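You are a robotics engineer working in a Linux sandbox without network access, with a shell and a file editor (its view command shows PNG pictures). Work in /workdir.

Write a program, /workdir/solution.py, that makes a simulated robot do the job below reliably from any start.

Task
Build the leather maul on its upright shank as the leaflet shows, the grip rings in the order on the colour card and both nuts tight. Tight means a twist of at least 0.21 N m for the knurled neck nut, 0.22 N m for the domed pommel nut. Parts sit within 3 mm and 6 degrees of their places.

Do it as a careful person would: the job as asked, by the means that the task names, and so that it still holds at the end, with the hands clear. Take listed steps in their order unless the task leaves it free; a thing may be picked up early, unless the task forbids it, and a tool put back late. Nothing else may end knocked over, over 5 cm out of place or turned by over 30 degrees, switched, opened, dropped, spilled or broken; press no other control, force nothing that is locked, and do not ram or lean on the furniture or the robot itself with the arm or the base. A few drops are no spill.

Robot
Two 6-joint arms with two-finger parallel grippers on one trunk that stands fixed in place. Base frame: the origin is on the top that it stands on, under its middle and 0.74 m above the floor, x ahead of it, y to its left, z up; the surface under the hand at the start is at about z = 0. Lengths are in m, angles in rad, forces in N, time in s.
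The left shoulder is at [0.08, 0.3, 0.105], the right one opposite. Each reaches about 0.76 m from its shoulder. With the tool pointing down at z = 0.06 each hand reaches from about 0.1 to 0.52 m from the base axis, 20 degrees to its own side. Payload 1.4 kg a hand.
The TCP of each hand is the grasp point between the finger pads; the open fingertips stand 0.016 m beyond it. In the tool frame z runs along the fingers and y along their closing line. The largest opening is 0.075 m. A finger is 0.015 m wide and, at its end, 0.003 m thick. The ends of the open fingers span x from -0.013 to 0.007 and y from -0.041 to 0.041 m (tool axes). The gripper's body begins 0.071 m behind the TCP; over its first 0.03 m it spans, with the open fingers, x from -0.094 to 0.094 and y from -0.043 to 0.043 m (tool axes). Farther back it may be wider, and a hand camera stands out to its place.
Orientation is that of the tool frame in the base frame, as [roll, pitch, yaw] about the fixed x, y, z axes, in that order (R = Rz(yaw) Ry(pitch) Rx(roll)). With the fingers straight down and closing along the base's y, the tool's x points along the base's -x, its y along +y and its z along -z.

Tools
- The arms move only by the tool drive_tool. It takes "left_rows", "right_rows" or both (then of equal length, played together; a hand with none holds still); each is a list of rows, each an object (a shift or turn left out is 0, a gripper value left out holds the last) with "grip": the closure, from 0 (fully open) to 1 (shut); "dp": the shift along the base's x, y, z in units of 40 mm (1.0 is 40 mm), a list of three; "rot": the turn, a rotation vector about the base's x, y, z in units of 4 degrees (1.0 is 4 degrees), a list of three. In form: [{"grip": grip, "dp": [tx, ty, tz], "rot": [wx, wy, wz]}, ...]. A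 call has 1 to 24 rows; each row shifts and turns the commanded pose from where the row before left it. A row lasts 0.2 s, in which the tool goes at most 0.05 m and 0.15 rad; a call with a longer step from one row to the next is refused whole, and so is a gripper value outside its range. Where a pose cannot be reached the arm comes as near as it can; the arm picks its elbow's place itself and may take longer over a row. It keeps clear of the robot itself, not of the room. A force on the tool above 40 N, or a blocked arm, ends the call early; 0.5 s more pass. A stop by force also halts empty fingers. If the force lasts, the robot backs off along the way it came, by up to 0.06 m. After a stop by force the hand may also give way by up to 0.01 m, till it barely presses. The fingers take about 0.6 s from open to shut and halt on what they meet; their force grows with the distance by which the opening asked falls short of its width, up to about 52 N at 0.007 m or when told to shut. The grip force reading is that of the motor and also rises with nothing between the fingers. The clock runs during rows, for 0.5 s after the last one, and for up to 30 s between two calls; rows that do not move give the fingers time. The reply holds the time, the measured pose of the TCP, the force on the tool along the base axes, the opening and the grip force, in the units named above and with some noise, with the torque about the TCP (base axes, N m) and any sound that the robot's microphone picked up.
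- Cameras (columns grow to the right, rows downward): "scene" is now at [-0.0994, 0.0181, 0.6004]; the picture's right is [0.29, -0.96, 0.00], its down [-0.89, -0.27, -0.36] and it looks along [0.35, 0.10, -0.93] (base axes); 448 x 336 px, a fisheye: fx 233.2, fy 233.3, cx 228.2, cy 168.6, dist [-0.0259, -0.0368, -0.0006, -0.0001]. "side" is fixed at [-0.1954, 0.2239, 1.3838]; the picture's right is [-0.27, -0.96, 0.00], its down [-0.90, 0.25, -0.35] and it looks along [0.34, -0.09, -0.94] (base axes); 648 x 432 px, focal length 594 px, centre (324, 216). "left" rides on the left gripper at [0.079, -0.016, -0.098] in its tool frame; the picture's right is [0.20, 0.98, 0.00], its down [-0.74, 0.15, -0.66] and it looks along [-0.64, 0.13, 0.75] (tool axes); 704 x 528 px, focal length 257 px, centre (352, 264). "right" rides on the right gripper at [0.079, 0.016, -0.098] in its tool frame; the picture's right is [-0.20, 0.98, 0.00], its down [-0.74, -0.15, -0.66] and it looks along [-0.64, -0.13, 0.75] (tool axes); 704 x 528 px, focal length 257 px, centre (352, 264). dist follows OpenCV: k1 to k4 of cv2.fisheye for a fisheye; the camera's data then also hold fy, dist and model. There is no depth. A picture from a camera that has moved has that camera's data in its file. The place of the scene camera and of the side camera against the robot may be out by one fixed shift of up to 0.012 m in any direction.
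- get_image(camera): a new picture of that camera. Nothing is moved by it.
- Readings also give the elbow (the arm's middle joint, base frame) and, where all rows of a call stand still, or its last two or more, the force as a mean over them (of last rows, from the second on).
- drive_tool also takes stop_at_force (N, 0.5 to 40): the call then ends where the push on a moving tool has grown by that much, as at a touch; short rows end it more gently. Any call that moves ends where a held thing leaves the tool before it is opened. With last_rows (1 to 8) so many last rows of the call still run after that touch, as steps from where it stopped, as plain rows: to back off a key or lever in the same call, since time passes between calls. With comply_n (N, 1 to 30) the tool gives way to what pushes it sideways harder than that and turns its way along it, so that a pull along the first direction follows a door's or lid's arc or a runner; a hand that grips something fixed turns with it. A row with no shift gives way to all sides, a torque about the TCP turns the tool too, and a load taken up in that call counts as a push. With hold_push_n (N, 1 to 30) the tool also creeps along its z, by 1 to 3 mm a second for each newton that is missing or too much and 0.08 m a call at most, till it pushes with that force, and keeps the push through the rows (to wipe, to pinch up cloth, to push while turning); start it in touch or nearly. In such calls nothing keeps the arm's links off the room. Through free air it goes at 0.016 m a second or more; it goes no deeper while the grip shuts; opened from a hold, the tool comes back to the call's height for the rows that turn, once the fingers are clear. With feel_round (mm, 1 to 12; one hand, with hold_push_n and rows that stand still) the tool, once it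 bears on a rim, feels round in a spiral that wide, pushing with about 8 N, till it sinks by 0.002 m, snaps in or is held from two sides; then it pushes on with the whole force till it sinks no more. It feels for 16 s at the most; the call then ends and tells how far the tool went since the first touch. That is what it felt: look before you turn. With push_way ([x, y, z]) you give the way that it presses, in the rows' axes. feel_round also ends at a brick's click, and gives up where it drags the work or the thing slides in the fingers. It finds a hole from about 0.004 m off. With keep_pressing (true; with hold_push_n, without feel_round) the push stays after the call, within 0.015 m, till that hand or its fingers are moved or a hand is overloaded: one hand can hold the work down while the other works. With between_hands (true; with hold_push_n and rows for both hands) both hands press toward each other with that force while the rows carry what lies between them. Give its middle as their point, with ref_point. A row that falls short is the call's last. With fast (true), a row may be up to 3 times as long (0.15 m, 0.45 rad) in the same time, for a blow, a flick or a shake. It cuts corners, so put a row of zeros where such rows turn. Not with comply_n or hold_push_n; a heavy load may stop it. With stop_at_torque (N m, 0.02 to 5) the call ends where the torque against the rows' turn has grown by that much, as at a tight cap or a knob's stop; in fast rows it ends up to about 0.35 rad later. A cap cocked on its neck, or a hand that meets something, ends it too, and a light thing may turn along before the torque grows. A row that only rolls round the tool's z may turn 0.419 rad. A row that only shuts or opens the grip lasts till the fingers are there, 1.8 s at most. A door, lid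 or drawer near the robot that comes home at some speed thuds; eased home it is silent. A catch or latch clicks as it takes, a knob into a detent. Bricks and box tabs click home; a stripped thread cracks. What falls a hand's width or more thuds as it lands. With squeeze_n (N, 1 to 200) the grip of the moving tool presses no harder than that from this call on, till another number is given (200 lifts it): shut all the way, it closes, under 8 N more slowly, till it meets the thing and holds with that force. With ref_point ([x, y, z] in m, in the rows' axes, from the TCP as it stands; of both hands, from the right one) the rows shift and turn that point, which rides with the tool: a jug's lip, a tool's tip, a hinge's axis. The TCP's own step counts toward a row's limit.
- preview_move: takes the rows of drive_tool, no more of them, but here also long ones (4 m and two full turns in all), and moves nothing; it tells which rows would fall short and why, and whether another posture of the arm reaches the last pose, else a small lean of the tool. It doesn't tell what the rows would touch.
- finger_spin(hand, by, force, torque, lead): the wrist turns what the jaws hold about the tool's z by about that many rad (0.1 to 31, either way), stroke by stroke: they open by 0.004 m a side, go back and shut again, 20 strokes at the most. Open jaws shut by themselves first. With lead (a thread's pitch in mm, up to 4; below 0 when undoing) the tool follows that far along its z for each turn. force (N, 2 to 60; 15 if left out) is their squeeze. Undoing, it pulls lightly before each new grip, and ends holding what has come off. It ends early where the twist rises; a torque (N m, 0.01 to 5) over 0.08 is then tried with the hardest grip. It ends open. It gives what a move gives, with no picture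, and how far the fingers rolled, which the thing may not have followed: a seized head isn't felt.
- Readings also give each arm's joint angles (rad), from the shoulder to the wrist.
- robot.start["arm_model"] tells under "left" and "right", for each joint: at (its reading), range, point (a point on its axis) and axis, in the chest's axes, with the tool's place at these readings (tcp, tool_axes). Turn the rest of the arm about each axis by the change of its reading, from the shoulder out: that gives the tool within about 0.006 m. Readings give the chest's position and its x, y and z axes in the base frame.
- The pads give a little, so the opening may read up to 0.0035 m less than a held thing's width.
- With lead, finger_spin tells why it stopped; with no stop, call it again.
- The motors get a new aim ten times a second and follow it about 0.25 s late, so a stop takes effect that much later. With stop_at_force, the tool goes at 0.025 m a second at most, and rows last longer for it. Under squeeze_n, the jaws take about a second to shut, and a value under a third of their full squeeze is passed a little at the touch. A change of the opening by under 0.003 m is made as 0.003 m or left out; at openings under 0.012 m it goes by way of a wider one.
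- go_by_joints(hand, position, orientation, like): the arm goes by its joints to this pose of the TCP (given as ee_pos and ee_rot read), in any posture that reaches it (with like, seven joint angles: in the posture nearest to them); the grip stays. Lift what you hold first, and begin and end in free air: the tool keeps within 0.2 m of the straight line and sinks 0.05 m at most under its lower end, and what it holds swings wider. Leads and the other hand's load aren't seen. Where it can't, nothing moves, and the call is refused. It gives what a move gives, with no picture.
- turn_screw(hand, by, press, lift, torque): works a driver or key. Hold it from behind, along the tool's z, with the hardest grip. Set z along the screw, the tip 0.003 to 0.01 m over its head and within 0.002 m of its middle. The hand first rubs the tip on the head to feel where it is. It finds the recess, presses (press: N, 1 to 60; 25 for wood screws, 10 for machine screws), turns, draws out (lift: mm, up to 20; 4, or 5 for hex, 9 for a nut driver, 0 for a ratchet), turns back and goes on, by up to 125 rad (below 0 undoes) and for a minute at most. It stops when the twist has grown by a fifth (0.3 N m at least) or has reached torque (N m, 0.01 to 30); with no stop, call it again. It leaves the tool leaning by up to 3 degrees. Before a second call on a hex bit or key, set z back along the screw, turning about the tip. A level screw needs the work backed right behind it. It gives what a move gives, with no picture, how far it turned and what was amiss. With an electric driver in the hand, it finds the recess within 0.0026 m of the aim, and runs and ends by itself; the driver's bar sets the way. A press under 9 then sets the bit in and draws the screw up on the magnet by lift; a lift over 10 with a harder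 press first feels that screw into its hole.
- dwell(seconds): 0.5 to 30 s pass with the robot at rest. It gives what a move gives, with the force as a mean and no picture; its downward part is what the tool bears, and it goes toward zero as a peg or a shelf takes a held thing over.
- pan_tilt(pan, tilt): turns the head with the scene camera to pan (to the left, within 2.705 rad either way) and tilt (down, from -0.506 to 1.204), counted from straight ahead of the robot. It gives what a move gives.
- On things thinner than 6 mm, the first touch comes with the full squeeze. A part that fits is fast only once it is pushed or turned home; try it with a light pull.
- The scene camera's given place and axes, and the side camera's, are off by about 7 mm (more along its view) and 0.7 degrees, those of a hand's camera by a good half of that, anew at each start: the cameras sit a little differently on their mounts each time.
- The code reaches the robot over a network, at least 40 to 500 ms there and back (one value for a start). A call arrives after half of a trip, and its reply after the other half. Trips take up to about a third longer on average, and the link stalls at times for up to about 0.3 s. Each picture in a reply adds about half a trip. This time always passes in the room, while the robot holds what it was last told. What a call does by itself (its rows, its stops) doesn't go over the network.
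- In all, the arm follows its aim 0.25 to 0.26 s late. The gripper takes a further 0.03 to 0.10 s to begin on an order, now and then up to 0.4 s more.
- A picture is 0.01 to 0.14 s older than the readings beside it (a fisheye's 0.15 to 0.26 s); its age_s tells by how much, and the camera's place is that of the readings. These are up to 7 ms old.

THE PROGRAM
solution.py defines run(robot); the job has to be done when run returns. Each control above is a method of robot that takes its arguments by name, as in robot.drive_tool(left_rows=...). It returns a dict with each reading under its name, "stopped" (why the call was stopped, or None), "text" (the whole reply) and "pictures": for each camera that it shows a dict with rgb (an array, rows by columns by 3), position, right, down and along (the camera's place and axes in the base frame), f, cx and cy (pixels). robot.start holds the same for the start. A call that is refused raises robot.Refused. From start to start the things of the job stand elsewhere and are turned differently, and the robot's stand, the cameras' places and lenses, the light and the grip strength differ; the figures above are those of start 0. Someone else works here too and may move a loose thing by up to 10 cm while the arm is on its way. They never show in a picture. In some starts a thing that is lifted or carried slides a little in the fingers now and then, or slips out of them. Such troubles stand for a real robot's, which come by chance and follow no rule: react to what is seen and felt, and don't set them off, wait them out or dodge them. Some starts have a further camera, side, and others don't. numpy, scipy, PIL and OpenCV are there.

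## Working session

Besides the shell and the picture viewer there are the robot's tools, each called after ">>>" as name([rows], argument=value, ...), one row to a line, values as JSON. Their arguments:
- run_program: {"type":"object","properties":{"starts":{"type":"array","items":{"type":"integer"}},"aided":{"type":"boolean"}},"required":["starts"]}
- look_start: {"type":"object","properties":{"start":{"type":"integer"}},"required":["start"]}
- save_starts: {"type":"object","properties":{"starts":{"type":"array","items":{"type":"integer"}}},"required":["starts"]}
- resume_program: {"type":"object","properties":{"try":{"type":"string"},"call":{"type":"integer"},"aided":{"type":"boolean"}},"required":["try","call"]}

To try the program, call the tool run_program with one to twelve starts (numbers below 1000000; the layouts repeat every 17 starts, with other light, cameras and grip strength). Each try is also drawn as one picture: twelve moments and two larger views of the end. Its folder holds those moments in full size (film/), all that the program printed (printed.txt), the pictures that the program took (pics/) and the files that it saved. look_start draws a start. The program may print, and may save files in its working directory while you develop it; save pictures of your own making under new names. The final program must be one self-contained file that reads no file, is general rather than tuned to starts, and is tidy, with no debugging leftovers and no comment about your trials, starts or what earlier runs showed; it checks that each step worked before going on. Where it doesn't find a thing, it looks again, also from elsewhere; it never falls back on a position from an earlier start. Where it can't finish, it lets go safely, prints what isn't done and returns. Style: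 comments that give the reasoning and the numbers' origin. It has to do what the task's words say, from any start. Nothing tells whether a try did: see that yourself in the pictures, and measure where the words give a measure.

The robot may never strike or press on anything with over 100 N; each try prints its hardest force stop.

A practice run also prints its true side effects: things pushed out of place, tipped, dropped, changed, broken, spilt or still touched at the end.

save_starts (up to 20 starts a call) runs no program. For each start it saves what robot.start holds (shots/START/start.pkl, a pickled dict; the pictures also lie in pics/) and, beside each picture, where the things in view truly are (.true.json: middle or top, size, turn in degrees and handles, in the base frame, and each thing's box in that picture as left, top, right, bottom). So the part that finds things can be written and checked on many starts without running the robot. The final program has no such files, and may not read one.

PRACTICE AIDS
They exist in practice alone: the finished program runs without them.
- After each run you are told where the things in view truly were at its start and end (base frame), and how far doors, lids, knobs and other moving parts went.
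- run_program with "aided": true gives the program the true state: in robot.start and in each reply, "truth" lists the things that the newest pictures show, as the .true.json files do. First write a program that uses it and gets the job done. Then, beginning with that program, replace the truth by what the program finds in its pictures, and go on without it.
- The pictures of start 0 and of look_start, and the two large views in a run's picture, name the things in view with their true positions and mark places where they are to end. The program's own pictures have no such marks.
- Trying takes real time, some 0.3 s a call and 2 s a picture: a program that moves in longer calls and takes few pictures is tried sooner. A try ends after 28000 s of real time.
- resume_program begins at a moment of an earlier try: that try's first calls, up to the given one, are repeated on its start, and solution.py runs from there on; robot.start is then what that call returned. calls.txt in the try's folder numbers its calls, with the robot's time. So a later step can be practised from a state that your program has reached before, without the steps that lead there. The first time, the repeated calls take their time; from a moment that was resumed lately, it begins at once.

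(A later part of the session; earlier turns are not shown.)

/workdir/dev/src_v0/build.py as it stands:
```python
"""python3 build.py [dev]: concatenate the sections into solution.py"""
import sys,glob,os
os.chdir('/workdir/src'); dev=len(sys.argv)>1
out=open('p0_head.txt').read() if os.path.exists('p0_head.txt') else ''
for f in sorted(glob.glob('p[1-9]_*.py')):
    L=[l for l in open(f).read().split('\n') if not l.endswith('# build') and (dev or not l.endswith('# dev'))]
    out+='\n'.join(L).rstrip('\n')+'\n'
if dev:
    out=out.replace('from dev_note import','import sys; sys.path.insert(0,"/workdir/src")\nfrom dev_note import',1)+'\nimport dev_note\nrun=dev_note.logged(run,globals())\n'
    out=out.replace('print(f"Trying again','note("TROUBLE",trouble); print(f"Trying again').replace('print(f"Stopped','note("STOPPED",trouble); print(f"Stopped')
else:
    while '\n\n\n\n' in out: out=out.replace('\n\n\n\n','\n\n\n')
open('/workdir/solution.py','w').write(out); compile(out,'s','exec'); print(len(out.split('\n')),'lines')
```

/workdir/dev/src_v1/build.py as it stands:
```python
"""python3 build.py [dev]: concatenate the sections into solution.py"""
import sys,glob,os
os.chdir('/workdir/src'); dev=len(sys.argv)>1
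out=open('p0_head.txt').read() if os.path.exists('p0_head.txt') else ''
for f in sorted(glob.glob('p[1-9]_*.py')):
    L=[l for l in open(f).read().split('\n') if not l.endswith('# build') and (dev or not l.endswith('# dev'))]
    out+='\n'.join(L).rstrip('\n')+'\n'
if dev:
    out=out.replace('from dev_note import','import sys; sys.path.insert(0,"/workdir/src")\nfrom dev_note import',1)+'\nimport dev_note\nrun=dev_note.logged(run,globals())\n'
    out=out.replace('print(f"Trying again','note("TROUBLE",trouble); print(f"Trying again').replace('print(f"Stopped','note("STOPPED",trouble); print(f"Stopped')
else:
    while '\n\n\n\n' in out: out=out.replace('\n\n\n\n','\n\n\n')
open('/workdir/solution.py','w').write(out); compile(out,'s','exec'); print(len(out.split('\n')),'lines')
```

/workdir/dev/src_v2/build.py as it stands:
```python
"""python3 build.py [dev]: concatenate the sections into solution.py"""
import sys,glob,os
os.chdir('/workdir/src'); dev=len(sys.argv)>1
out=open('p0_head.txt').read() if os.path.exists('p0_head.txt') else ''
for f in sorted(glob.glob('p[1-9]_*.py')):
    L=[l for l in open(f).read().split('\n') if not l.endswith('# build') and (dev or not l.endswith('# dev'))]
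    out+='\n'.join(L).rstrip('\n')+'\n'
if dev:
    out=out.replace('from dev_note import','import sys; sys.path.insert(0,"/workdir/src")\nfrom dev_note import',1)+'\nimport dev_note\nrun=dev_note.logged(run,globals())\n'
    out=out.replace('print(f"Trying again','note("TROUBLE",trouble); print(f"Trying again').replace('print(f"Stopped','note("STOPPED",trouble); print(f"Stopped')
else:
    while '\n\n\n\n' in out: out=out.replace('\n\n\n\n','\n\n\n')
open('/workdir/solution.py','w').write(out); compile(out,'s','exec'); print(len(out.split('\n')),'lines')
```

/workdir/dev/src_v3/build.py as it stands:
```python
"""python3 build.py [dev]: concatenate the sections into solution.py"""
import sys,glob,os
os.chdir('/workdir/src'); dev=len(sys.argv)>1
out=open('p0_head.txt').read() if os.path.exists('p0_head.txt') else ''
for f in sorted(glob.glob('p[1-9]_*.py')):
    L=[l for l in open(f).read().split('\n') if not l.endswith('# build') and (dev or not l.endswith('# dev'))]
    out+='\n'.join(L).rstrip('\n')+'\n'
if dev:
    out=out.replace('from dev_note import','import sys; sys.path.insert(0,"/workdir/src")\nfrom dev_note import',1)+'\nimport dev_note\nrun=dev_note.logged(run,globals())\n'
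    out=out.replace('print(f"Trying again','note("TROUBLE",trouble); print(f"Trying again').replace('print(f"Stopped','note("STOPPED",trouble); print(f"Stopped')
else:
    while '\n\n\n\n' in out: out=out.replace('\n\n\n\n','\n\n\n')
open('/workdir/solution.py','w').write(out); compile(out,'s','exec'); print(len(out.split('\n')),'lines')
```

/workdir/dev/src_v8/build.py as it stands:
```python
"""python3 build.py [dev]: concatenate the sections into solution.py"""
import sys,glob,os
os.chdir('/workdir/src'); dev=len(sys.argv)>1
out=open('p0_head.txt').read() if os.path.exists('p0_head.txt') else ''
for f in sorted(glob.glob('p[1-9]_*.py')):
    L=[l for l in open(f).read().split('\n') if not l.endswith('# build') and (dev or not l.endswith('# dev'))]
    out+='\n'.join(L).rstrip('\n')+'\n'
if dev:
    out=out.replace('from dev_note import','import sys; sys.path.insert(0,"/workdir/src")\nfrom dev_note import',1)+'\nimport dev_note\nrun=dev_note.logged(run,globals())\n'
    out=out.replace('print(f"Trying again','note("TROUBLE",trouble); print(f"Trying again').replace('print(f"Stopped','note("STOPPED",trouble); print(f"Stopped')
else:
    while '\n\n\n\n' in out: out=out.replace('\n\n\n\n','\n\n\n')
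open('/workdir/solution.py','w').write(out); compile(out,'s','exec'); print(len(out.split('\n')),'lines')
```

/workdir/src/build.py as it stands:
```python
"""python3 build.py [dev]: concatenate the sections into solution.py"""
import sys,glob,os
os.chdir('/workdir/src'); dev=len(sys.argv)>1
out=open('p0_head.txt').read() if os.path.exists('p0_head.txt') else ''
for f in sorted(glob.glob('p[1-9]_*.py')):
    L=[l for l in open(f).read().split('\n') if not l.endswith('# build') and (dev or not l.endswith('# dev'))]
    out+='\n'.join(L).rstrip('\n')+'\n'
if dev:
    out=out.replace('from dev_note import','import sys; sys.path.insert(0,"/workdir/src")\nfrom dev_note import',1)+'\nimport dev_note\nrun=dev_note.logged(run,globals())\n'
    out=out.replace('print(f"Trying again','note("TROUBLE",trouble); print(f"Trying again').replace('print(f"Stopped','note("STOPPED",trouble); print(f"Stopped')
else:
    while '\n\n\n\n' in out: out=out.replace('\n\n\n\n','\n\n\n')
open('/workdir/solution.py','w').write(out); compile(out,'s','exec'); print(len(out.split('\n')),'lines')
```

```bash
cd /workdir/src; export OMP_NUM_THREADS=1; python3 build.py; python3 unused.py | head -20; grep -n "# dev\|# build\|note(\|dev_note\|open(" ../solution.py | head; python3 -m py_compile ../solution.py && echo compiled; wc ../solution.py
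```

```text
2301 lines
attrs never read set()
long []
compiled
  2300  16254 124970 ../solution.py
```

```bash
cd /workdir/src; cp ../solution.py ../dev/final_v6.py; cp -r /workdir/src /workdir/dev/src_v9
```

```text
(no output)
```

>>> run_program(starts=[255,256,257,258,259,260,261,262,263,264,265,266])

```text
start 255: the program ran to its end; ended at 1332 s after 825 calls; force stops 0; side effects: none; picture: runs/057_start255/film.png
truly, at the start (base frame, m): maul head middle [0.38, 0.026, 0.03], turned 109.0 degrees; wide brass washer middle [0.238, 0.388, 0.004], turned 100.0 degrees; leather grip ring middle [0.274, -0.277, 0.005], turned 88.0 degrees; leather grip ring middle [0.303, 0.229, 0.005], turned -41.0 degrees; leather grip ring middle [0.251, -0.084, 0.005], turned 87.0 degrees; leather grip ring middle [0.48, 0.016, 0.005], turned 152.0 degrees; leather grip ring middle [0.252, 0.16, 0.005], turned 106.0 degrees; leather grip ring middle [0.024, -0.145, 0.005], turned 115.0 degrees; leather grip ring middle [0.133, 0.181, 0.005], turned 146.0 degrees; leather grip ring middle [0.248, -0.142, 0.005], turned -154.0 degrees; leather grip ring middle [0.375, 0.152, 0.005], turned -72.0 degrees; small brass washer middle [0.141, -0.277, 0.004], turned -141.0 degrees; knurled neck nut middle [0.275, -0.212, 0.007], turned -41.0 degrees; domed pommel nut middle [0.154, 0.087, 0.011], turned 161.0 degrees; colour card middle [0.473, 0.358, 0.068], turned -107.0 degrees; leaflet middle [0.521, -0.262, 0.133], turned -91.0 degrees
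truly, at the end (base frame, m): maul head middle [0.28, 0.059, 0.05], turned 99.0 degrees; wide brass washer middle [0.281, 0.06, 0.084], turned -18.0 degrees; leather grip ring middle [0.28, 0.06, 0.107], turned 161.0 degrees; leather grip ring middle [0.28, 0.06, 0.177], turned -76.0 degrees; leather grip ring middle [0.28, 0.06, 0.127], turned 94.0 degrees; leather grip ring middle [0.28, 0.06, 0.137], turned 179.0 degrees; leather grip ring middle [0.28, 0.06, 0.147], turned 119.0 degrees; leather grip ring middle [0.28, 0.06, 0.157], turned 142.0 degrees; leather grip ring middle [0.28, 0.06, 0.167], turned 121.0 degrees; leather grip ring middle [0.28, 0.06, 0.117], turned -165.0 degrees; leather grip ring middle [0.28, 0.06, 0.187], turned -97.0 degrees; small brass washer middle [0.28, 0.06, 0.195], turned -46.0 degrees; knurled neck nut middle [0.28, 0.06, 0.095], turned -40.0 degrees; domed pommel nut middle [0.28, 0.06, 0.21], turned 125.0 degrees; colour card middle [0.473, 0.358, 0.068], turned -107.0 degrees; leaflet middle [0.521, -0.262, 0.133], turned -91.0 degrees

start 256: the program ran to its end; ended at 1993 s after 1102 calls; force stops 0; side effects: none; picture: runs/057_start256/film.png
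truly, at the start (base frame, m): maul head middle [0.104, -0.107, 0.03], turned -146.0 degrees; wide brass washer middle [0.224, -0.103, 0.004], turned 180.0 degrees; leather grip ring middle [0.361, -0.323, 0.005], turned 68.0 degrees; leather grip ring middle [0.391, 0.062, 0.005], turned 27.0 degrees; leather grip ring middle [0.326, -0.191, 0.005], turned -138.0 degrees; leather grip ring middle [0.235, 0.266, 0.005], turned -165.0 degrees; leather grip ring middle [0.195, 0.028, 0.005], turned 8.0 degrees; leather grip ring middle [0.335, -0.254, 0.005], turned -127.0 degrees; leather grip ring middle [0.222, 0.201, 0.005], turned 150.0 degrees; leather grip ring middle [0.352, -0.089, 0.005], turned -88.0 degrees; leather grip ring middle [0.358, 0.133, 0.005], turned 156.0 degrees; small brass washer middle [0.368, -0.034, 0.004], turned 54.0 degrees; knurled neck nut middle [0.253, -0.369, 0.007], turned 105.0 degrees; domed pommel nut middle [0.291, -0.115, 0.011], turned -105.0 degrees; colour card middle [0.416, 0.291, 0.068], turned -53.0 degrees; leaflet middle [0.536, -0.234, 0.133], turned -91.0 degrees
truly, at the end (base frame, m): maul head middle [0.28, 0.01, 0.05], turned -90.0 degrees; wide brass washer middle [0.281, 0.01, 0.084], turned -164.0 degrees; leather grip ring middle [0.28, 0.01, 0.107], turned 127.0 degrees; leather grip ring middle [0.28, 0.01, 0.117], turned 7.0 degrees; leather grip ring middle [0.28, 0.01, 0.127], turned -132.0 degrees; leather grip ring middle [0.28, 0.01, 0.157], turned -161.0 degrees; leather grip ring middle [0.28, 0.01, 0.147], turned -18.0 degrees; leather grip ring middle [0.28, 0.01, 0.137], turned -83.0 degrees; leather grip ring middle [0.28, 0.01, 0.167], turned 132.0 degrees; leather grip ring middle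 [0.28, 0.01, 0.177], turned -100.0 degrees; leather grip ring middle [0.28, 0.01, 0.187], turned 130.0 degrees; small brass washer middle [0.28, 0.01, 0.195], turned -19.0 degrees; knurled neck nut middle [0.28, 0.01, 0.095], turned -176.0 degrees; domed pommel nut middle [0.28, 0.01, 0.21], turned -141.0 degrees; colour card middle [0.416, 0.291, 0.068], turned -53.0 degrees; leaflet middle [0.536, -0.234, 0.133], turned -91.0 degrees
Trying again: the neck nut does not get tight.
Trying again: the neck nut does not get tight.
Trying again: the neck nut does not get tight.
Trying again: the neck nut does not get tight.

start 257: the program ran to its end; ended at 1572 s after 896 calls; force stops 0; side effects: none; picture: runs/057_start257/film.png
truly, at the start (base frame, m): maul head middle [0.239, 0.142, 0.03], turned 40.0 degrees; wide brass washer middle [0.166, 0.026, 0.004], turned -8.0 degrees; leather grip ring middle [0.232, -0.024, 0.005], turned 77.0 degrees; leather grip ring middle [0.133, 0.24, 0.005], turned 98.0 degrees; leather grip ring middle [0.191, -0.181, 0.005], turned 82.0 degrees; leather grip ring middle [0.331, 0.36, 0.005], turned 130.0 degrees; leather grip ring middle [0.249, 0.231, 0.005], turned 44.0 degrees; leather grip ring middle [0.306, -0.204, 0.005], turned -89.0 degrees; leather grip ring middle [0.34, -0.13, 0.005], turned -31.0 degrees; leather grip ring middle [0.401, -0.038, 0.005], turned 154.0 degrees; leather grip ring middle [0.472, 0.051, 0.005], turned 124.0 degrees; small brass washer middle [0.395, -0.321, 0.004], turned 101.0 degrees; knurled neck nut middle [0.137, -0.085, 0.007], turned -55.0 degrees; domed pommel nut middle [0.417, -0.109, 0.011], turned -25.0 degrees; colour card middle [0.539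, 0.269, 0.068], turned -107.0 degrees; leaflet middle [0.586, -0.221, 0.133], turned -90.0 degrees
truly, at the end (base frame, m): maul head middle [0.33, 0.01, 0.05], turned -16.0 degrees; wide brass washer middle [0.33, 0.01, 0.084], turned 11.0 degrees; leather grip ring middle [0.33, 0.01, 0.157], turned 65.0 degrees; leather grip ring middle [0.33, 0.01, 0.177], turned 12.0 degrees; leather grip ring middle [0.33, 0.01, 0.167], turned 147.0 degrees; leather grip ring middle [0.33, 0.01, 0.137], turned 68.0 degrees; leather grip ring middle [0.33, 0.01, 0.147], turned 20.0 degrees; leather grip ring middle [0.33, 0.01, 0.107], turned -74.0 degrees; leather grip ring middle [0.33, 0.009, 0.127], turned -23.0 degrees; leather grip ring middle [0.329, 0.01, 0.117], turned 116.0 degrees; leather grip ring middle [0.33, 0.01, 0.187], turned 104.0 degrees; small brass washer middle [0.33, 0.01, 0.195], turned 149.0 degrees; knurled neck nut middle [0.33, 0.01, 0.095], turned -41.0 degrees; domed pommel nut middle [0.33, 0.01, 0.21], turned -26.0 degrees; colour card middle [0.539, 0.269, 0.068], turned -107.0 degrees; maul shank middle [0.33, 0.01, 0.11], turned -91.0 degrees
Trying again: the right arm was stopped (stopped in row 5 (right hand): the held thing left the tool; the commanded pose is now the measured one).

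start 258: the program ran to its end; ended at 1479 s after 871 calls; force stops 0; side effects: none; picture: runs/057_start258/film.png
truly, at the start (base frame, m): maul head middle [0.437, 0.109, 0.03], turned -86.0 degrees; wide brass washer middle [0.434, 0.273, 0.004], turned 121.0 degrees; leather grip ring middle [0.345, -0.192, 0.005], turned -80.0 degrees; leather grip ring middle [0.219, 0.285, 0.005], turned -69.0 degrees; leather grip ring middle [0.336, -0.126, 0.005], turned -22.0 degrees; leather grip ring middle [0.229, -0.048, 0.005], turned -139.0 degrees; leather grip ring middle [0.331, 0.337, 0.005], turned 38.0 degrees; leather grip ring middle [0.101, -0.133, 0.005], turned -145.0 degrees; leather grip ring middle [0.496, 0.04, 0.005], turned 71.0 degrees; leather grip ring middle [0.418, -0.286, 0.005], turned -34.0 degrees; leather grip ring middle [0.196, 0.063, 0.005], turned 82.0 degrees; small brass washer middle [0.241, 0.007, 0.004], turned 3.0 degrees; knurled neck nut middle [0.164, -0.143, 0.007], turned -163.0 degrees; domed pommel nut middle [0.439, -0.199, 0.011], turned 19.0 degrees; leaflet middle [0.599, -0.24, 0.133], turned -90.0 degrees; colour card middle [0.603, 0.175, 0.068], turned -85.0 degrees
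truly, at the end (base frame, m): maul head middle [0.33, 0.009, 0.05], turned -107.0 degrees; wide brass washer middle [0.33, 0.011, 0.084], turned 88.0 degrees; leather grip ring middle [0.33, 0.01, 0.107], turned -68.0 degrees; leather grip ring middle [0.33, 0.011, 0.177], turned -170.0 degrees; leather grip ring middle [0.33, 0.01, 0.127], turned -15.0 degrees; leather grip ring middle [0.33, 0.01, 0.137], turned -117.0 degrees; leather grip ring middle [0.33, 0.011, 0.147], turned -19.0 degrees; leather grip ring middle [0.33, 0.01, 0.157], turned -106.0 degrees; leather grip ring middle [0.33, 0.011, 0.167], turned 51.0 degrees; leather grip ring middle [0.33, 0.011, 0.117], turned 20.0 degrees; leather grip ring middle [0.33, 0.011, 0.187], turned 92.0 degrees; small brass washer middle [0.33, 0.01, 0.195], turned -32.0 degrees; knurled neck nut middle [0.33, 0.01, 0.095], turned -103.0 degrees; domed pommel nut middle [0.33, 0.01, 0.21], turned 27.0 degrees; maul shank middle [0.33, 0.01, 0.11], turned -91.0 degrees
Trying again: the left arm was stopped (stopped in row 5 (left hand): the held thing left the tool; the commanded pose is now the measured one).

start 259: the program ran to its end; ended at 1665 s after 838 calls; force stops 0; side effects: none; picture: runs/057_start259/film.png
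truly, at the start (base frame, m): maul head middle [0.201, 0.102, 0.03], turned -121.0 degrees; wide brass washer middle [0.267, 0.332, 0.004], turned -169.0 degrees; leather grip ring middle [0.37, 0.066, 0.005], turned 16.0 degrees; leather grip ring middle [0.266, 0.397, 0.005], turned -3.0 degrees; leather grip ring middle [0.443, -0.019, 0.005], turned -35.0 degrees; leather grip ring middle [0.381, 0.327, 0.005], turned 155.0 degrees; leather grip ring middle [0.421, 0.477, 0.005], turned 155.0 degrees; leather grip ring middle [0.216, -0.026, 0.005], turned -69.0 degrees; leather grip ring middle [0.452, 0.143, 0.005], turned -148.0 degrees; leather grip ring middle [0.313, -0.002, 0.005], turned 76.0 degrees; leather grip ring middle [0.255, 0.475, 0.005], turned -47.0 degrees; small brass washer middle [0.438, -0.076, 0.004], turned -174.0 degrees; knurled neck nut middle [0.285, 0.088, 0.007], turned 94.0 degrees; domed pommel nut middle [0.144, -0.049, 0.011], turned -96.0 degrees; maul shank middle [0.33, 0.21, 0.11], turned -90.0 degrees; colour card middle [0.606, 0.422, 0.068], turned -92.0 degrees
truly, at the end (base frame, m): maul head middle [0.33, 0.21, 0.05], turned -50.0 degrees; wide brass washer middle [0.33, 0.211, 0.084], turned 140.0 degrees; leather grip ring middle [0.33, 0.21, 0.107], turned 40.0 degrees; leather grip ring middle [0.33, 0.21, 0.177], turned -70.0 degrees; leather grip ring middle [0.33, 0.21, 0.127], turned -2.0 degrees; leather grip ring middle [0.33, 0.21, 0.137], turned 130.0 degrees; leather grip ring middle [0.33, 0.21, 0.147], turned 101.0 degrees; leather grip ring middle [0.33, 0.21, 0.157], turned -25.0 degrees; leather grip ring middle [0.33, 0.21, 0.167], turned 176.0 degrees; leather grip ring middle [0.331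, 0.21, 0.117], turned 114.0 degrees; leather grip ring middle [0.33, 0.21, 0.187], turned -112.0 degrees; small brass washer middle [0.33, 0.21, 0.195], turned -150.0 degrees; knurled neck nut middle [0.33, 0.21, 0.095], turned 125.0 degrees; domed pommel nut middle [0.33, 0.21, 0.21], turned -62.0 degrees; maul shank middle [0.33, 0.21, 0.11], turned -91.0 degrees
Trying again: the neck nut is no longer where it was.

start 260: the program ran to its end; ended at 1580 s after 823 calls; force stops 0; side effects: none; picture: runs/057_start260/film.png
truly, at the start (base frame, m): maul head middle [0.294, 0.128, 0.03], turned -82.0 degrees; wide brass washer middle [0.128, 0.069, 0.004], turned 164.0 degrees; leather grip ring middle [0.152, -0.152, 0.005], turned -142.0 degrees; leather grip ring middle [0.268, 0.417, 0.005], turned -33.0 degrees; leather grip ring middle [0.274, -0.249, 0.005], turned -50.0 degrees; leather grip ring middle [0.442, 0.256, 0.005], turned 35.0 degrees; leather grip ring middle [0.27, 0.274, 0.005], turned -180.0 degrees; leather grip ring middle [0.236, 0.008, 0.005], turned 116.0 degrees; leather grip ring middle [0.34, 0.237, 0.005], turned -122.0 degrees; leather grip ring middle [0.153, -0.086, 0.005], turned 150.0 degrees; leather grip ring middle [0.181, 0.163, 0.005], turned -40.0 degrees; small brass washer middle [0.352, -0.085, 0.004], turned 10.0 degrees; knurled neck nut middle [0.408, -0.046, 0.007], turned -16.0 degrees; domed pommel nut middle [0.283, -0.128, 0.011], turned 178.0 degrees; leaflet middle [0.558, -0.312, 0.133], turned -92.0 degrees; colour card middle [0.575, 0.171, 0.068], turned -74.0 degrees
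truly, at the end (base frame, m): maul head middle [0.33, 0.009, 0.05], turned -75.0 degrees; wide brass washer middle [0.329, 0.01, 0.084], turned 174.0 degrees; leather grip ring middle [0.33, 0.01, 0.137], turned -112.0 degrees; leather grip ring middle [0.331, 0.01, 0.177], turned -102.0 degrees; leather grip ring middle [0.331, 0.01, 0.127], turned -30.0 degrees; leather grip ring middle [0.33, 0.01, 0.107], turned -7.0 degrees; leather grip ring middle [0.33, 0.01, 0.147], turned 117.0 degrees; leather grip ring middle [0.331, 0.01, 0.157], turned 112.0 degrees; leather grip ring middle [0.331, 0.01, 0.167], turned -159.0 degrees; leather grip ring middle [0.33, 0.01, 0.117], turned 179.0 degrees; leather grip ring middle [0.33, 0.01, 0.187], turned -69.0 degrees; small brass washer middle [0.33, 0.01, 0.195], turned -15.0 degrees; knurled neck nut middle [0.33, 0.01, 0.095], turned -24.0 degrees; domed pommel nut middle [0.33, 0.01, 0.21], turned 175.0 degrees; leaflet middle [0.558, -0.312, 0.133], turned -92.0 degrees; maul shank middle [0.33, 0.01, 0.11], turned -91.0 degrees
Trying again: the fingers did not close on the ring.

start 261: the program ran to its end; ended at 1589 s after 863 calls; force stops 0; side effects: none; picture: runs/057_start261/film.png
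truly, at the start (base frame, m): maul head middle [0.162, 0.064, 0.03], turned 75.0 degrees; wide brass washer middle [0.395, 0.264, 0.004], turned 158.0 degrees; leather grip ring middle [0.323, -0.263, 0.005], turned -38.0 degrees; leather grip ring middle [0.397, 0.137, 0.005], turned -122.0 degrees; leather grip ring middle [0.114, -0.009, 0.005], turned 37.0 degrees; leather grip ring middle [0.214, -0.024, 0.005], turned 87.0 degrees; leather grip ring middle [0.35, 0.344, 0.005], turned 14.0 degrees; leather grip ring middle [0.337, -0.329, 0.005], turned 51.0 degrees; leather grip ring middle [0.418, -0.055, 0.005], turned 92.0 degrees; leather grip ring middle [0.327, -0.173, 0.005], turned -138.0 degrees; leather grip ring middle [0.318, 0.139, 0.005], turned 140.0 degrees; small brass washer middle [0.233, -0.269, 0.004], turned 4.0 degrees; knurled neck nut middle [0.248, -0.081, 0.007], turned -115.0 degrees; domed pommel nut middle [0.06, -0.112, 0.011], turned -163.0 degrees; colour card middle [0.516, 0.211, 0.068], turned -87.0 degrees; leaflet middle [0.599, -0.24, 0.133], turned -90.0 degrees
truly, at the end (base frame, m): maul head middle [0.33, 0.009, 0.05], turned 34.0 degrees; wide brass washer middle [0.33, 0.01, 0.084], turned 116.0 degrees; leather grip ring middle [0.33, 0.009, 0.137], turned 1.0 degrees; leather grip ring middle [0.33, 0.009, 0.117], turned -145.0 degrees; leather grip ring middle [0.331, 0.01, 0.167], turned -79.0 degrees; leather grip ring middle [0.33, 0.009, 0.107], turned 102.0 degrees; leather grip ring middle [0.33, 0.01, 0.147], turned -46.0 degrees; leather grip ring middle [0.33, 0.01, 0.157], turned 104.0 degrees; leather grip ring middle [0.331, 0.01, 0.127], turned 105.0 degrees; leather grip ring middle [0.331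, 0.01, 0.177], turned -129.0 degrees; leather grip ring middle [0.33, 0.01, 0.187], turned 122.0 degrees; small brass washer middle [0.33, 0.01, 0.195], turned 91.0 degrees; knurled neck nut middle [0.33, 0.01, 0.095], turned -139.0 degrees; domed pommel nut middle [0.33, 0.01, 0.21], turned 79.0 degrees; colour card middle [0.516, 0.211, 0.068], turned -87.0 degrees; maul shank middle [0.33, 0.01, 0.11], turned -91.0 degrees
Trying again: the fingers did not close on the head.

start 262: the program ran to its end; ended at 1460 s after 849 calls; force stops 0; side effects: none; picture: runs/057_start262/film.png
truly, at the start (base frame, m): maul head middle [0.464, 0.027, 0.03], turned 13.0 degrees; wide brass washer middle [0.158, 0.102, 0.004], turned -156.0 degrees; leather grip ring middle [0.387, -0.152, 0.005], turned -38.0 degrees; leather grip ring middle [0.312, 0.249, 0.005], turned -111.0 degrees; leather grip ring middle [0.396, -0.26, 0.005], turned -89.0 degrees; leather grip ring middle [0.539, 0.009, 0.005], turned -180.0 degrees; leather grip ring middle [0.349, 0.362, 0.005], turned 84.0 degrees; leather grip ring middle [0.289, 0.192, 0.005], turned -26.0 degrees; leather grip ring middle [0.379, -0.074, 0.005], turned 47.0 degrees; leather grip ring middle [0.189, -0.16, 0.005], turned 89.0 degrees; leather grip ring middle [0.235, -0.038, 0.005], turned 5.0 degrees; small brass washer middle [0.226, 0.093, 0.004], turned -123.0 degrees; knurled neck nut middle [0.23, -0.289, 0.007], turned -180.0 degrees; domed pommel nut middle [0.116, -0.04, 0.011], turned -104.0 degrees; leaflet middle [0.58, -0.269, 0.133], turned -93.0 degrees; colour card middle [0.61, 0.246, 0.068], turned -87.0 degrees
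truly, at the end (base frame, m): maul head middle [0.33, 0.009, 0.05], turned -1.0 degrees; wide brass washer middle [0.33, 0.01, 0.084], turned -162.0 degrees; leather grip ring middle [0.331, 0.01, 0.137], turned -17.0 degrees; leather grip ring middle [0.33, 0.01, 0.117], turned -149.0 degrees; leather grip ring middle [0.33, 0.01, 0.127], turned -51.0 degrees; leather grip ring middle [0.331, 0.01, 0.157], turned -177.0 degrees; leather grip ring middle [0.33, 0.01, 0.147], turned 40.0 degrees; leather grip ring middle [0.33, 0.01, 0.107], turned -43.0 degrees; leather grip ring middle [0.33, 0.01, 0.167], turned 2.0 degrees; leather grip ring middle [0.33, 0.01, 0.177], turned 126.0 degrees; leather grip ring middle [0.33, 0.01, 0.187], turned -6.0 degrees; small brass washer middle [0.33, 0.01, 0.195], turned -151.0 degrees; knurled neck nut middle [0.33, 0.01, 0.095], turned -111.0 degrees; domed pommel nut middle [0.33, 0.01, 0.21], turned -93.0 degrees; leaflet middle [0.58, -0.269, 0.133], turned -93.0 degrees; maul shank middle [0.33, 0.01, 0.11], turned -91.0 degrees
Trying again: the fingers did not close on the ring.

start 263: the program ran to its end; ended at 1753 s after 937 calls; force stops 0; side effects: none; picture: runs/057_start263/film.png
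truly, at the start (base frame, m): maul head middle [0.347, 0.121, 0.03], turned 58.0 degrees; wide brass washer middle [0.083, -0.099, 0.004], turned 16.0 degrees; leather grip ring middle [0.115, -0.471, 0.005], turned -175.0 degrees; leather grip ring middle [0.203, -0.077, 0.005], turned -100.0 degrees; leather grip ring middle [0.398, -0.526, 0.005], turned -161.0 degrees; leather grip ring middle [0.22, -0.163, 0.005], turned 14.0 degrees; leather grip ring middle [0.458, -0.116, 0.005], turned 98.0 degrees; leather grip ring middle [0.272, -0.322, 0.005], turned 104.0 degrees; leather grip ring middle [0.295, -0.018, 0.005], turned -15.0 degrees; leather grip ring middle [0.343, -0.297, 0.005], turned -129.0 degrees; leather grip ring middle [0.539, -0.137, 0.005], turned 167.0 degrees; small brass washer middle [0.308, -0.521, 0.004], turned -162.0 degrees; knurled neck nut middle [0.456, -0.205, 0.007], turned -53.0 degrees; domed pommel nut middle [0.392, -0.387, 0.011], turned 69.0 degrees; maul shank middle [0.33, -0.19, 0.11], turned -90.0 degrees; colour card middle [0.472, 0.081, 0.068], turned -78.0 degrees
truly, at the end (base frame, m): maul head middle [0.329, -0.19, 0.05], turned 16.0 degrees; wide brass washer middle [0.329, -0.19, 0.084], turned -83.0 degrees; leather grip ring middle [0.33, -0.19, 0.157], turned -4.0 degrees; leather grip ring middle [0.33, -0.19, 0.117], turned -150.0 degrees; leather grip ring middle [0.33, -0.19, 0.167], turned -106.0 degrees; leather grip ring middle [0.33, -0.19, 0.137], turned -40.0 degrees; leather grip ring middle [0.33, -0.19, 0.147], turned 121.0 degrees; leather grip ring middle [0.33, -0.19, 0.107], turned 152.0 degrees; leather grip ring middle [0.33, -0.19, 0.127], turned -44.0 degrees; leather grip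 ring middle [0.33, -0.19, 0.177], turned -146.0 degrees; leather grip ring middle [0.33, -0.19, 0.187], turned 166.0 degrees; small brass washer middle [0.33, -0.19, 0.195], turned -101.0 degrees; knurled neck nut middle [0.33, -0.19, 0.095], turned -87.0 degrees; domed pommel nut middle [0.33, -0.19, 0.21], turned 73.0 degrees; maul shank middle [0.33, -0.19, 0.11], turned -91.0 degrees; leaflet middle [0.599, -0.44, 0.133], turned -90.0 degrees
Trying again: the left arm was stopped on its way (stopped in row 9 (left hand): the arm was blocked; the commanded pose is now the measured one).
Trying again: the left arm was stopped on its way (stopped in row 8 (left hand): the arm was blocked; the commanded pose is now the measured one).

start 264: the program ran to its end; ended at 1456 s after 871 calls; force stops 0; side effects: none; picture: runs/057_start264/film.png
truly, at the start (base frame, m): maul head middle [0.387, -0.168, 0.03], turned -8.0 degrees; wide brass washer middle [0.226, 0.26, 0.004], turned -120.0 degrees; leather grip ring middle [0.448, -0.382, 0.005], turned 78.0 degrees; leather grip ring middle [0.446, 0.135, 0.005], turned 10.0 degrees; leather grip ring middle [0.407, 0.017, 0.005], turned 156.0 degrees; leather grip ring middle [0.41, -0.065, 0.005], turned -147.0 degrees; leather grip ring middle [0.368, 0.195, 0.005], turned 118.0 degrees; leather grip ring middle [0.456, -0.247, 0.005], turned 153.0 degrees; leather grip ring middle [0.135, 0.007, 0.005], turned 22.0 degrees; leather grip ring middle [0.27, -0.125, 0.005], turned 166.0 degrees; leather grip ring middle [0.235, 0.171, 0.005], turned 148.0 degrees; small brass washer middle [0.294, 0.119, 0.004], turned 20.0 degrees; knurled neck nut middle [0.368, -0.295, 0.007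], turned 108.0 degrees; domed pommel nut middle [0.143, -0.079, 0.011], turned -36.0 degrees; colour card middle [0.482, 0.279, 0.068], turned -102.0 degrees; leaflet middle [0.599, -0.24, 0.133], turned -90.0 degrees
truly, at the end (base frame, m): maul head middle [0.33, 0.009, 0.05], turned 17.0 degrees; wide brass washer middle [0.33, 0.01, 0.084], turned 154.0 degrees; leather grip ring middle [0.33, 0.01, 0.137], turned 136.0 degrees; leather grip ring middle [0.331, 0.01, 0.177], turned -100.0 degrees; leather grip ring middle [0.331, 0.01, 0.167], turned 70.0 degrees; leather grip ring middle [0.331, 0.01, 0.157], turned -114.0 degrees; leather grip ring middle [0.331, 0.01, 0.147], turned 87.0 degrees; leather grip ring middle [0.33, 0.01, 0.107], turned -167.0 degrees; leather grip ring middle [0.33, 0.01, 0.127], turned 49.0 degrees; leather grip ring middle [0.33, 0.01, 0.117], turned -177.0 degrees; leather grip ring middle [0.331, 0.01, 0.187], turned 124.0 degrees; small brass washer middle [0.331, 0.01, 0.195], turned 7.0 degrees; knurled neck nut middle [0.33, 0.01, 0.095], turned 135.0 degrees; domed pommel nut middle [0.33, 0.01, 0.21], turned -28.0 degrees; colour card middle [0.482, 0.279, 0.068], turned -102.0 degrees; maul shank middle [0.33, 0.01, 0.11], turned -91.0 degrees
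Trying again: the head is no longer where it was.

start 265: the program ran to its end; ended at 1486 s after 841 calls; force stops 0; side effects: none; picture: runs/057_start265/film.png
truly, at the start (base frame, m): maul head middle [0.387, 0.275, 0.03], turned -87.0 degrees; wide brass washer middle [0.27, 0.169, 0.004], turned -90.0 degrees; leather grip ring middle [0.23, -0.092, 0.005], turned -176.0 degrees; leather grip ring middle [0.233, 0.089, 0.005], turned -10.0 degrees; leather grip ring middle [0.256, -0.031, 0.005], turned -129.0 degrees; leather grip ring middle [0.306, 0.363, 0.005], turned -43.0 degrees; leather grip ring middle [0.174, 0.084, 0.005], turned -129.0 degrees; leather grip ring middle [0.434, 0.086, 0.005], turned -39.0 degrees; leather grip ring middle [0.51, 0.27, 0.005], turned -70.0 degrees; leather grip ring middle [0.497, 0.117, 0.005], turned 120.0 degrees; leather grip ring middle [0.135, 0.205, 0.005], turned 90.0 degrees; small brass washer middle [0.403, -0.052, 0.004], turned -39.0 degrees; knurled neck nut middle [0.414, 0.145, 0.007], turned 173.0 degrees; domed pommel nut middle [0.132, -0.071, 0.011], turned -152.0 degrees; leaflet middle [0.573, -0.231, 0.133], turned -89.0 degrees; colour card middle [0.62, 0.218, 0.068], turned -103.0 degrees
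truly, at the end (base frame, m): maul head middle [0.33, 0.061, 0.05], turned -127.0 degrees; wide brass washer middle [0.33, 0.061, 0.084], turned -93.0 degrees; leather grip ring middle [0.33, 0.06, 0.107], turned -151.0 degrees; leather grip ring middle [0.33, 0.06, 0.177], turned -30.0 degrees; leather grip ring middle [0.33, 0.06, 0.127], turned -132.0 degrees; leather grip ring middle [0.33, 0.06, 0.137], turned -101.0 degrees; leather grip ring middle [0.33, 0.06, 0.147], turned -141.0 degrees; leather grip ring middle [0.33, 0.06, 0.157], turned -26.0 degrees; leather grip ring middle [0.33, 0.06, 0.167], turned -112.0 degrees; leather grip ring middle [0.33, 0.06, 0.117], turned 100.0 degrees; leather grip ring middle [0.33, 0.06, 0.187], turned 9.0 degrees; small brass washer middle [0.33, 0.06, 0.195], turned -29.0 degrees; knurled neck nut middle [0.33, 0.06, 0.095], turned 121.0 degrees; domed pommel nut middle [0.33, 0.06, 0.21], turned -137.0 degrees; maul shank middle [0.33, 0.06, 0.11], turned -91.0 degrees; leaflet middle [0.573, -0.231, 0.133], turned -89.0 degrees
Trying again: the fingers did not close on the ring.

start 266: the program ran to its end; ended at 1513 s after 863 calls; force stops 0; side effects: none; picture: runs/057_start266/film.png
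truly, at the start (base frame, m): maul head middle [0.24, 0.085, 0.03], turned -54.0 degrees; wide brass washer middle [0.423, 0.137, 0.004], turned -96.0 degrees; leather grip ring middle [0.206, -0.326, 0.005], turned -14.0 degrees; leather grip ring middle [0.502, 0.216, 0.005], turned -112.0 degrees; leather grip ring middle [0.273, -0.178, 0.005], turned 121.0 degrees; leather grip ring middle [0.351, 0.281, 0.005], turned -110.0 degrees; leather grip ring middle [0.344, 0.349, 0.005], turned 68.0 degrees; leather grip ring middle [0.431, -0.168, 0.005], turned 67.0 degrees; leather grip ring middle [0.357, -0.163, 0.005], turned -98.0 degrees; leather grip ring middle [0.312, -0.241, 0.005], turned 131.0 degrees; leather grip ring middle [0.398, 0.204, 0.005], turned -157.0 degrees; small brass washer middle [0.398, -0.081, 0.004], turned 158.0 degrees; knurled neck nut middle [0.158, -0.26, 0.007], turned -112.0 degrees; domed pommel nut middle [0.423, 0.035, 0.011], turned -88.0 degrees; leaflet middle [0.594, -0.218, 0.133], turned -91.0 degrees; colour card middle [0.626, 0.14, 0.068], turned -98.0 degrees
truly, at the end (base frame, m): maul head middle [0.33, 0.01, 0.05], turned -97.0 degrees; wide brass washer middle [0.33, 0.01, 0.084], turned 36.0 degrees; leather grip ring middle [0.33, 0.011, 0.157], turned -35.0 degrees; leather grip ring middle [0.33, 0.011, 0.177], turned -151.0 degrees; leather grip ring middle [0.33, 0.01, 0.127], turned 138.0 degrees; leather grip ring middle [0.33, 0.011, 0.137], turned -169.0 degrees; leather grip ring middle [0.33, 0.011, 0.147], turned 10.0 degrees; leather grip ring middle [0.33, 0.01, 0.107], turned 96.0 degrees; leather grip ring middle [0.33, 0.011, 0.167], turned -92.0 degrees; leather grip ring middle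 [0.33, 0.01, 0.117], turned 166.0 degrees; leather grip ring middle [0.33, 0.011, 0.187], turned 169.0 degrees; small brass washer middle [0.33, 0.011, 0.195], turned 128.0 degrees; knurled neck nut middle [0.33, 0.01, 0.095], turned 12.0 degrees; domed pommel nut middle [0.33, 0.01, 0.21], turned -47.0 degrees; maul shank middle [0.33, 0.01, 0.11], turned -91.0 degrees
```

```bash
cd /workdir/runs/057_start256; ls | head; ls film | head -20; head -5 calls.txt | cut -c1-300; wc -l calls.txt; grep -n -i "block" ../057_start263/calls.txt | cut -c1-300; cat ../057_start263/printed.txt | cut -c1-200
```

```text
calls.txt
film
film.png
pics
printed.txt
solution.py
00_0s.png
01_46s.png
02_119s.png
03_187s.png
04_296s.png
05_460s.png
06_700s.png
07_863s.png
08_1068s.png
09_1314s.png
10_1702s.png
11_1993s.png
1 1.0 s drive_tool
2 3.3 s drive_tool
3 5.2 s drive_tool
4 6.2 s drive_tool
5 8.5 s drive_tool
1102 calls.txt
Trying again: the left arm was stopped on its way (stopped in row 9 (left hand): the arm was blocked; the commanded pose is now the measured one).
Trying again: the left arm was stopped on its way (stopped in row 8 (left hand): the arm was blocked; the commanded pose is now the measured one).
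```

```bash
cd /workdir/src; cat p5_move.py
```

```text
from p4_map import *  # build


# ---------------------------------------------------------------------------- moving

FELL_SHORT = "out of reach"


class Mover:
    """Drives the arms along free paths."""

    def __init__(self, robot, room):
        self.robot, self.room = robot, room

    def drive(self, arm, rows, **options):
        """Play the rows; returns why they were cut short, or None."""
        for first in range(0, len(rows), 24):
            try:
                reply = self.robot.drive_tool(**{arm.hand + "_rows": rows[first:first + 24]}, **options)
            except self.robot.Refused as refusal:
                raise Trouble(f"a move of the {arm.hand} arm was refused ({refusal})") from None
            for each in self.room.arms:
                each.read(reply)
            # A row that the robot will not finish ends the call too, but is told only in words.
            stopped = reply["stopped"] or next((line for line in reply["text"].splitlines() if FELL_SHORT in line), None)
            if stopped:
                return stopped
        return None

    def follow(self, arm, postures):
        """Go through the postures, one row each, and come to rest. The rows count from where
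        the arm is read, so whatever the command was ahead of it (friction, load) is kept."""
        p, R = arm.fk(np.vstack([arm.q, postures]))
        rows = []
        for shift, angle in zip(np.diff(p, axis=0), rotvec(R[1:] @ np.swapaxes(R[:-1], 1, 2))):
            # A row allows 0.05 m and 0.15 rad.
            parts = int(max(norm(shift) / 0.049, norm(angle) / 0.148)) + 1
            rows += [{"dp": (shift / parts / 0.04).tolist(), "rot": (angle / parts / (4 * DEG)).tolist()}] * parts
        stopped = self.drive(arm, rows + [{}])
        # Friction and a load leave the tool up to 0.028 short; beyond that it leans on something.
        if not stopped and norm(p[-1] - arm.fk(arm.q)[0]) > 0.035:
            self.drive(arm, [{key: [-x for x in row[key]] for key in row} for row in rows[::-1]] + [{}])
            self.room.jostled = True
            return "something was in the way"
        return stopped

    def pass_through(self, arm, postures):
        stopped = self.follow(arm, postures)
        if stopped:
            raise Trouble(f"the {arm.hand} arm was stopped ({stopped})")

    def grip(self, arm, gap, squeeze=None):
        options = {"squeeze_n": squeeze} if squeeze else {}
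        arm.opened = gap or arm.opened
        self.drive(arm, [{"grip": float(np.clip(1 - gap / FULL_GAP, 0, 1))}], **options)

    def slide(self, arm, p, R, step=0.015):
        """Straight to the true pose p, R, by `step` a row."""
        p0, R0 = arm.tool()
        angle = rotvec(R @ R0.T)
        count = int(max(norm(p - p0) / step, norm(angle) / 0.1)) + 1
        part = np.arange(1, count + 1)[:, None] / count
        postures, room = arm.solve(p0 + part * (p - p0), rot(part * angle) @ R0)
        if room[-1] < -0.02:
            raise Trouble(f"the {arm.hand} arm cannot reach there")
        self.pass_through(arm, postures)

    def settle(self, arm, p, R, within, tries=5):
        """Repeat the last bit of a move until friction has let the tool arrive."""
        for _ in range(tries):
            if norm(arm.tool()[0] - p) < within:
                return
            self.slide(arm, p, R)
            # Friction and the heaviest load account for 0.013; to ask again would be to push.
            if norm(arm.tool()[0] - p) > 0.02:
                raise Trouble(f"something holds the {arm.hand} hand back")

    def sidestep(self, arm):
        """Leave a tight spot on the level, by 0.06 toward the most space; False if none is to be gained."""
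        p, R = arm.tool()
        ends = p + np.linspace(0, 0.06, 5)[:, None, None] * COMPASS
        q, room = arm.solve(ends, R)
        free = np.minimum(room / 10, self.room.clearance(arm, q))
        gain = (free[-1] - free[0]) * (free.min(0) > min(free[0, 0] - 0.001, 0.005)) * (room[-1] > 0)
        if gain.max() > 0.002:
            self.slide(arm, ends[-1, gain.argmax()], R)
        return gain.max() > 0.002

    def route(self, arm, goal, margin):
        """Postures through which straight joint moves lead to the goal with this margin, or None."""
        ends = np.array([arm.q, goal])
        at_ends = self.room.clearance(arm, ends) - 0.002

        def free(a, b):
            q = a + np.linspace(0, 1, 34)[1:-1, None, None] * (b - a)
            # Close to an end that is itself tight, the path only has to gain space gradually.
            needed = (at_ends + 0.04 * norm(q[..., None, :] - ends)).min(-1)
            return (self.room.clearance(arm, q) > np.minimum(needed, margin)).all(0)

        if free(ends[:1], ends[1:])[0]:
            return [goal]
        detour = norm(arm.poses - ends[0]) + norm(arm.poses - goal)
        # The way into a tight spot, as behind the shank, may need a corner close to it.
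        near = (ends + np.random.default_rng(0).normal(0, 0.3, (300, 1, 6))).reshape(-1, 6)
        close = cdist(arm.fk(near)[0], arm.fk(ends)[0]).min(1) < 0.15
        choices = arm.poses[np.argsort(detour)[:1500:3]], near[(arm.room(near) > 0.03) & (arm.over_table(near) | close)]
        vias = np.vstack([q[self.room.clearance(arm, q) > margin + 0.01][:200] for q in choices])
        from_start, to_goal = [], []
        for first in range(0, len(vias), 20):
            some = vias[first:first + 20]
            a, b = free(ends[0], some), free(some, goal)
            if (a & b).any():
                return [some[np.argmax(a & b)], goal]
            from_start += list(some[a])
            to_goal += list(some[b])
        for via in from_start[:15] if to_goal else []:
            joined = free(via, np.array(to_goal[:20]))
            if joined.any():
                return [via, to_goal[np.argmax(joined)], goal]
        return None

    def travel(self, arm, goal):
        """Go to the posture by a free route; False if there is none."""
        # The soft joints leave the tool a centimetre off its path, and at speed up to two.
        route = self.route(arm, goal, 0.035) or self.route(arm, goal, 0.02)
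        for q in route or []:
            p, R = arm.fk(np.linspace(arm.q, q, 30))
            length = norm(np.diff(p, axis=0)).max() * 29
            angle = norm(rotvec(R[1:] @ np.swapaxes(R[:-1], 1, 2))).max() * 29
            # Easing in and out peaks at pi/2 of the mean step.
            count = int(np.pi / 2 * max(length / 0.04, angle / 0.14)) + 1
            eased = (1 - np.cos(np.pi * np.arange(1, count + 1) / count)) / 2
            stopped = self.follow(arm, arm.q + eased[:, None] * (q - arm.q))
            if stopped and FELL_SHORT in stopped:
                return False
            if stopped:
                raise Trouble(f"the {arm.hand} arm was stopped on its way ({stopped})")
        return route is not None

    def go(self, arm, goal, within=0.0):
        """Travel to the posture, with the other arm moved aside if it is in the way."""
        other = self.room.other(arm)
        self.make_way(other, goal[None])
        if norm(arm.q - goal) < within or self.travel(arm, goal):
            return
        self.make_way(other, np.linspace(arm.q, goal, 8))
        if not (self.travel(arm, goal) or any(self.park(each) and self.travel(arm, goal) for each in (other, arm))):
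            raise Trouble(f"the {arm.hand} arm finds no free way")

    def rests(self, arm):
        """Postures with the hand drawn back over its own foot; the first points a little outward."""
        bearing = np.sign(arm.foot[1]) * np.array([25, 45, 65, 85, 5, -15]) * DEG
        p = arm.foot + np.c_[0.15 * np.cos(bearing), 0.15 * np.sin(bearing), np.full(6, 0.27)]
        return arm.solve(p, aim(bearing, np.full(6, 45 * DEG)))[0]

    def make_way(self, arm, postures):
        """Get this arm clear of the postures that the other one is about to take."""
        centres = self.room.other(arm).balls(postures)[0].reshape(-1, 3)
        radii = np.tile(self.room.other(arm).balls()[1], len(postures))
        choices = np.vstack([arm.q, self.rests(arm)])
        apart = np.array([(cdist(centres, c) - r - radii[:, None]).min() for c, r in map(arm.balls, choices)])
        for k in np.argsort(-np.minimum(apart, ARMS_APART + 0.035), kind="stable"):
            if k == 0 or self.travel(arm, choices[k]):
                return

    def park(self, arm):
        return any(norm(arm.q - q) < 0.1 or self.travel(arm, q) for q in self.rests(arm))

    def go_to_best(self, arm, postures, merit, share=lambda q: 1):
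        """Travel to the free posture with the most merit. `share` tells how much of a posture's
        merit holds; it is slow, so only the most promising ones are asked."""
        order = np.argsort(-merit)[:min(400, np.count_nonzero(merit > 0))]
        if len(order):
            order = order[self.room.clearance(arm, postures[order]) > 0.03]
        ranked = []
        for k in order[:80]:
            if len(ranked) > 3 and merit[k] < ranked[0][0]:
                break
            ranked = sorted(ranked + [(merit[k] * share(postures[k]), k)], reverse=True)
            ranked = [item for item in ranked if item[0] > 0]
        return any(self.travel(arm, postures[k]) for _, k in ranked[:5])
```

```bash
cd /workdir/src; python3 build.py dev
```

```text
2349 lines
```

>>> run_program(starts=[256,263], aided=true)

```text
start 256: the program ran to its end; ended at 1932 s after 1097 calls; force stops 0; side effects: none; picture: runs/058_start256/film.png
truly, at the start (base frame, m): maul head middle [0.104, -0.107, 0.03], turned -146.0 degrees; wide brass washer middle [0.224, -0.103, 0.004], turned 180.0 degrees; leather grip ring middle [0.361, -0.323, 0.005], turned 68.0 degrees; leather grip ring middle [0.391, 0.062, 0.005], turned 27.0 degrees; leather grip ring middle [0.326, -0.191, 0.005], turned -138.0 degrees; leather grip ring middle [0.235, 0.266, 0.005], turned -165.0 degrees; leather grip ring middle [0.195, 0.028, 0.005], turned 8.0 degrees; leather grip ring middle [0.335, -0.254, 0.005], turned -127.0 degrees; leather grip ring middle [0.222, 0.201, 0.005], turned 150.0 degrees; leather grip ring middle [0.352, -0.089, 0.005], turned -88.0 degrees; leather grip ring middle [0.358, 0.133, 0.005], turned 156.0 degrees; small brass washer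 middle [0.368, -0.034, 0.004], turned 54.0 degrees; knurled neck nut middle [0.253, -0.369, 0.007], turned 105.0 degrees; domed pommel nut middle [0.291, -0.115, 0.011], turned -105.0 degrees; colour card middle [0.416, 0.291, 0.068], turned -53.0 degrees; leaflet middle [0.536, -0.234, 0.133], turned -91.0 degrees
truly, at the end (base frame, m): maul head middle [0.28, 0.011, 0.05], turned -89.0 degrees; wide brass washer middle [0.281, 0.01, 0.084], turned -154.0 degrees; leather grip ring middle [0.28, 0.01, 0.107], turned 127.0 degrees; leather grip ring middle [0.28, 0.01, 0.117], turned 8.0 degrees; leather grip ring middle [0.28, 0.01, 0.127], turned -132.0 degrees; leather grip ring middle [0.28, 0.01, 0.157], turned -160.0 degrees; leather grip ring middle [0.28, 0.01, 0.147], turned -18.0 degrees; leather grip ring middle [0.279, 0.01, 0.137], turned -83.0 degrees; leather grip ring middle [0.281, 0.01, 0.167], turned 131.0 degrees; leather grip ring middle [0.281, 0.01, 0.177], turned -100.0 degrees; leather grip ring middle [0.281, 0.01, 0.187], turned 129.0 degrees; small brass washer middle [0.281, 0.01, 0.195], turned -20.0 degrees; knurled neck nut middle [0.28, 0.01, 0.095], turned -176.0 degrees; domed pommel nut middle [0.28, 0.01, 0.21], turned -114.0 degrees; colour card middle [0.416, 0.291, 0.068], turned -53.0 degrees; leaflet middle [0.536, -0.234, 0.133], turned -91.0 degrees
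Trying again: the neck nut does not get tight.
Trying again: the neck nut does not get tight.
Trying again: the neck nut does not get tight.
Trying again: the neck nut does not get tight.
end [1932.2, 1097] 93 926

start 263: the program ran to its end; ended at 1515 s after 852 calls; force stops 0; side effects: none; picture: runs/058_start263/film.png
truly, at the start (base frame, m): maul head middle [0.347, 0.121, 0.03], turned 58.0 degrees; wide brass washer middle [0.083, -0.099, 0.004], turned 16.0 degrees; leather grip ring middle [0.115, -0.471, 0.005], turned -175.0 degrees; leather grip ring middle [0.203, -0.077, 0.005], turned -100.0 degrees; leather grip ring middle [0.398, -0.526, 0.005], turned -161.0 degrees; leather grip ring middle [0.22, -0.163, 0.005], turned 14.0 degrees; leather grip ring middle [0.458, -0.116, 0.005], turned 98.0 degrees; leather grip ring middle [0.272, -0.322, 0.005], turned 104.0 degrees; leather grip ring middle [0.295, -0.018, 0.005], turned -15.0 degrees; leather grip ring middle [0.343, -0.297, 0.005], turned -129.0 degrees; leather grip ring middle [0.539, -0.137, 0.005], turned 167.0 degrees; small brass washer middle [0.308, -0.521, 0.004], turned -162.0 degrees; knurled neck nut middle [0.456, -0.205, 0.007], turned -53.0 degrees; domed pommel nut middle [0.392, -0.387, 0.011], turned 69.0 degrees; maul shank middle [0.33, -0.19, 0.11], turned -90.0 degrees; colour card middle [0.472, 0.081, 0.068], turned -78.0 degrees
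truly, at the end (base frame, m): maul head middle [0.329, -0.19, 0.05], turned 23.0 degrees; wide brass washer middle [0.33, -0.189, 0.084], turned -77.0 degrees; leather grip ring middle [0.33, -0.19, 0.157], turned -5.0 degrees; leather grip ring middle [0.33, -0.19, 0.177], turned -152.0 degrees; leather grip ring middle [0.33, -0.19, 0.167], turned -107.0 degrees; leather grip ring middle [0.33, -0.19, 0.137], turned -41.0 degrees; leather grip ring middle [0.33, -0.19, 0.147], turned 120.0 degrees; leather grip ring middle [0.33, -0.19, 0.107], turned 152.0 degrees; leather grip ring middle [0.33, -0.19, 0.127], turned -44.0 degrees; leather grip ring middle [0.33, -0.19, 0.117], turned -145.0 degrees; leather grip ring middle [0.33, -0.19, 0.187], turned 168.0 degrees; small brass washer middle [0.33, -0.19, 0.195], turned -102.0 degrees; knurled neck nut middle [0.33, -0.19, 0.095], turned -86.0 degrees; domed pommel nut middle [0.33, -0.19, 0.21], turned 74.0 degrees; maul shank middle [0.33, -0.19, 0.11], turned -91.0 degrees; leaflet middle [0.599, -0.44, 0.133], turned -90.0 degrees
end [1515.2, 852] 88 854
```

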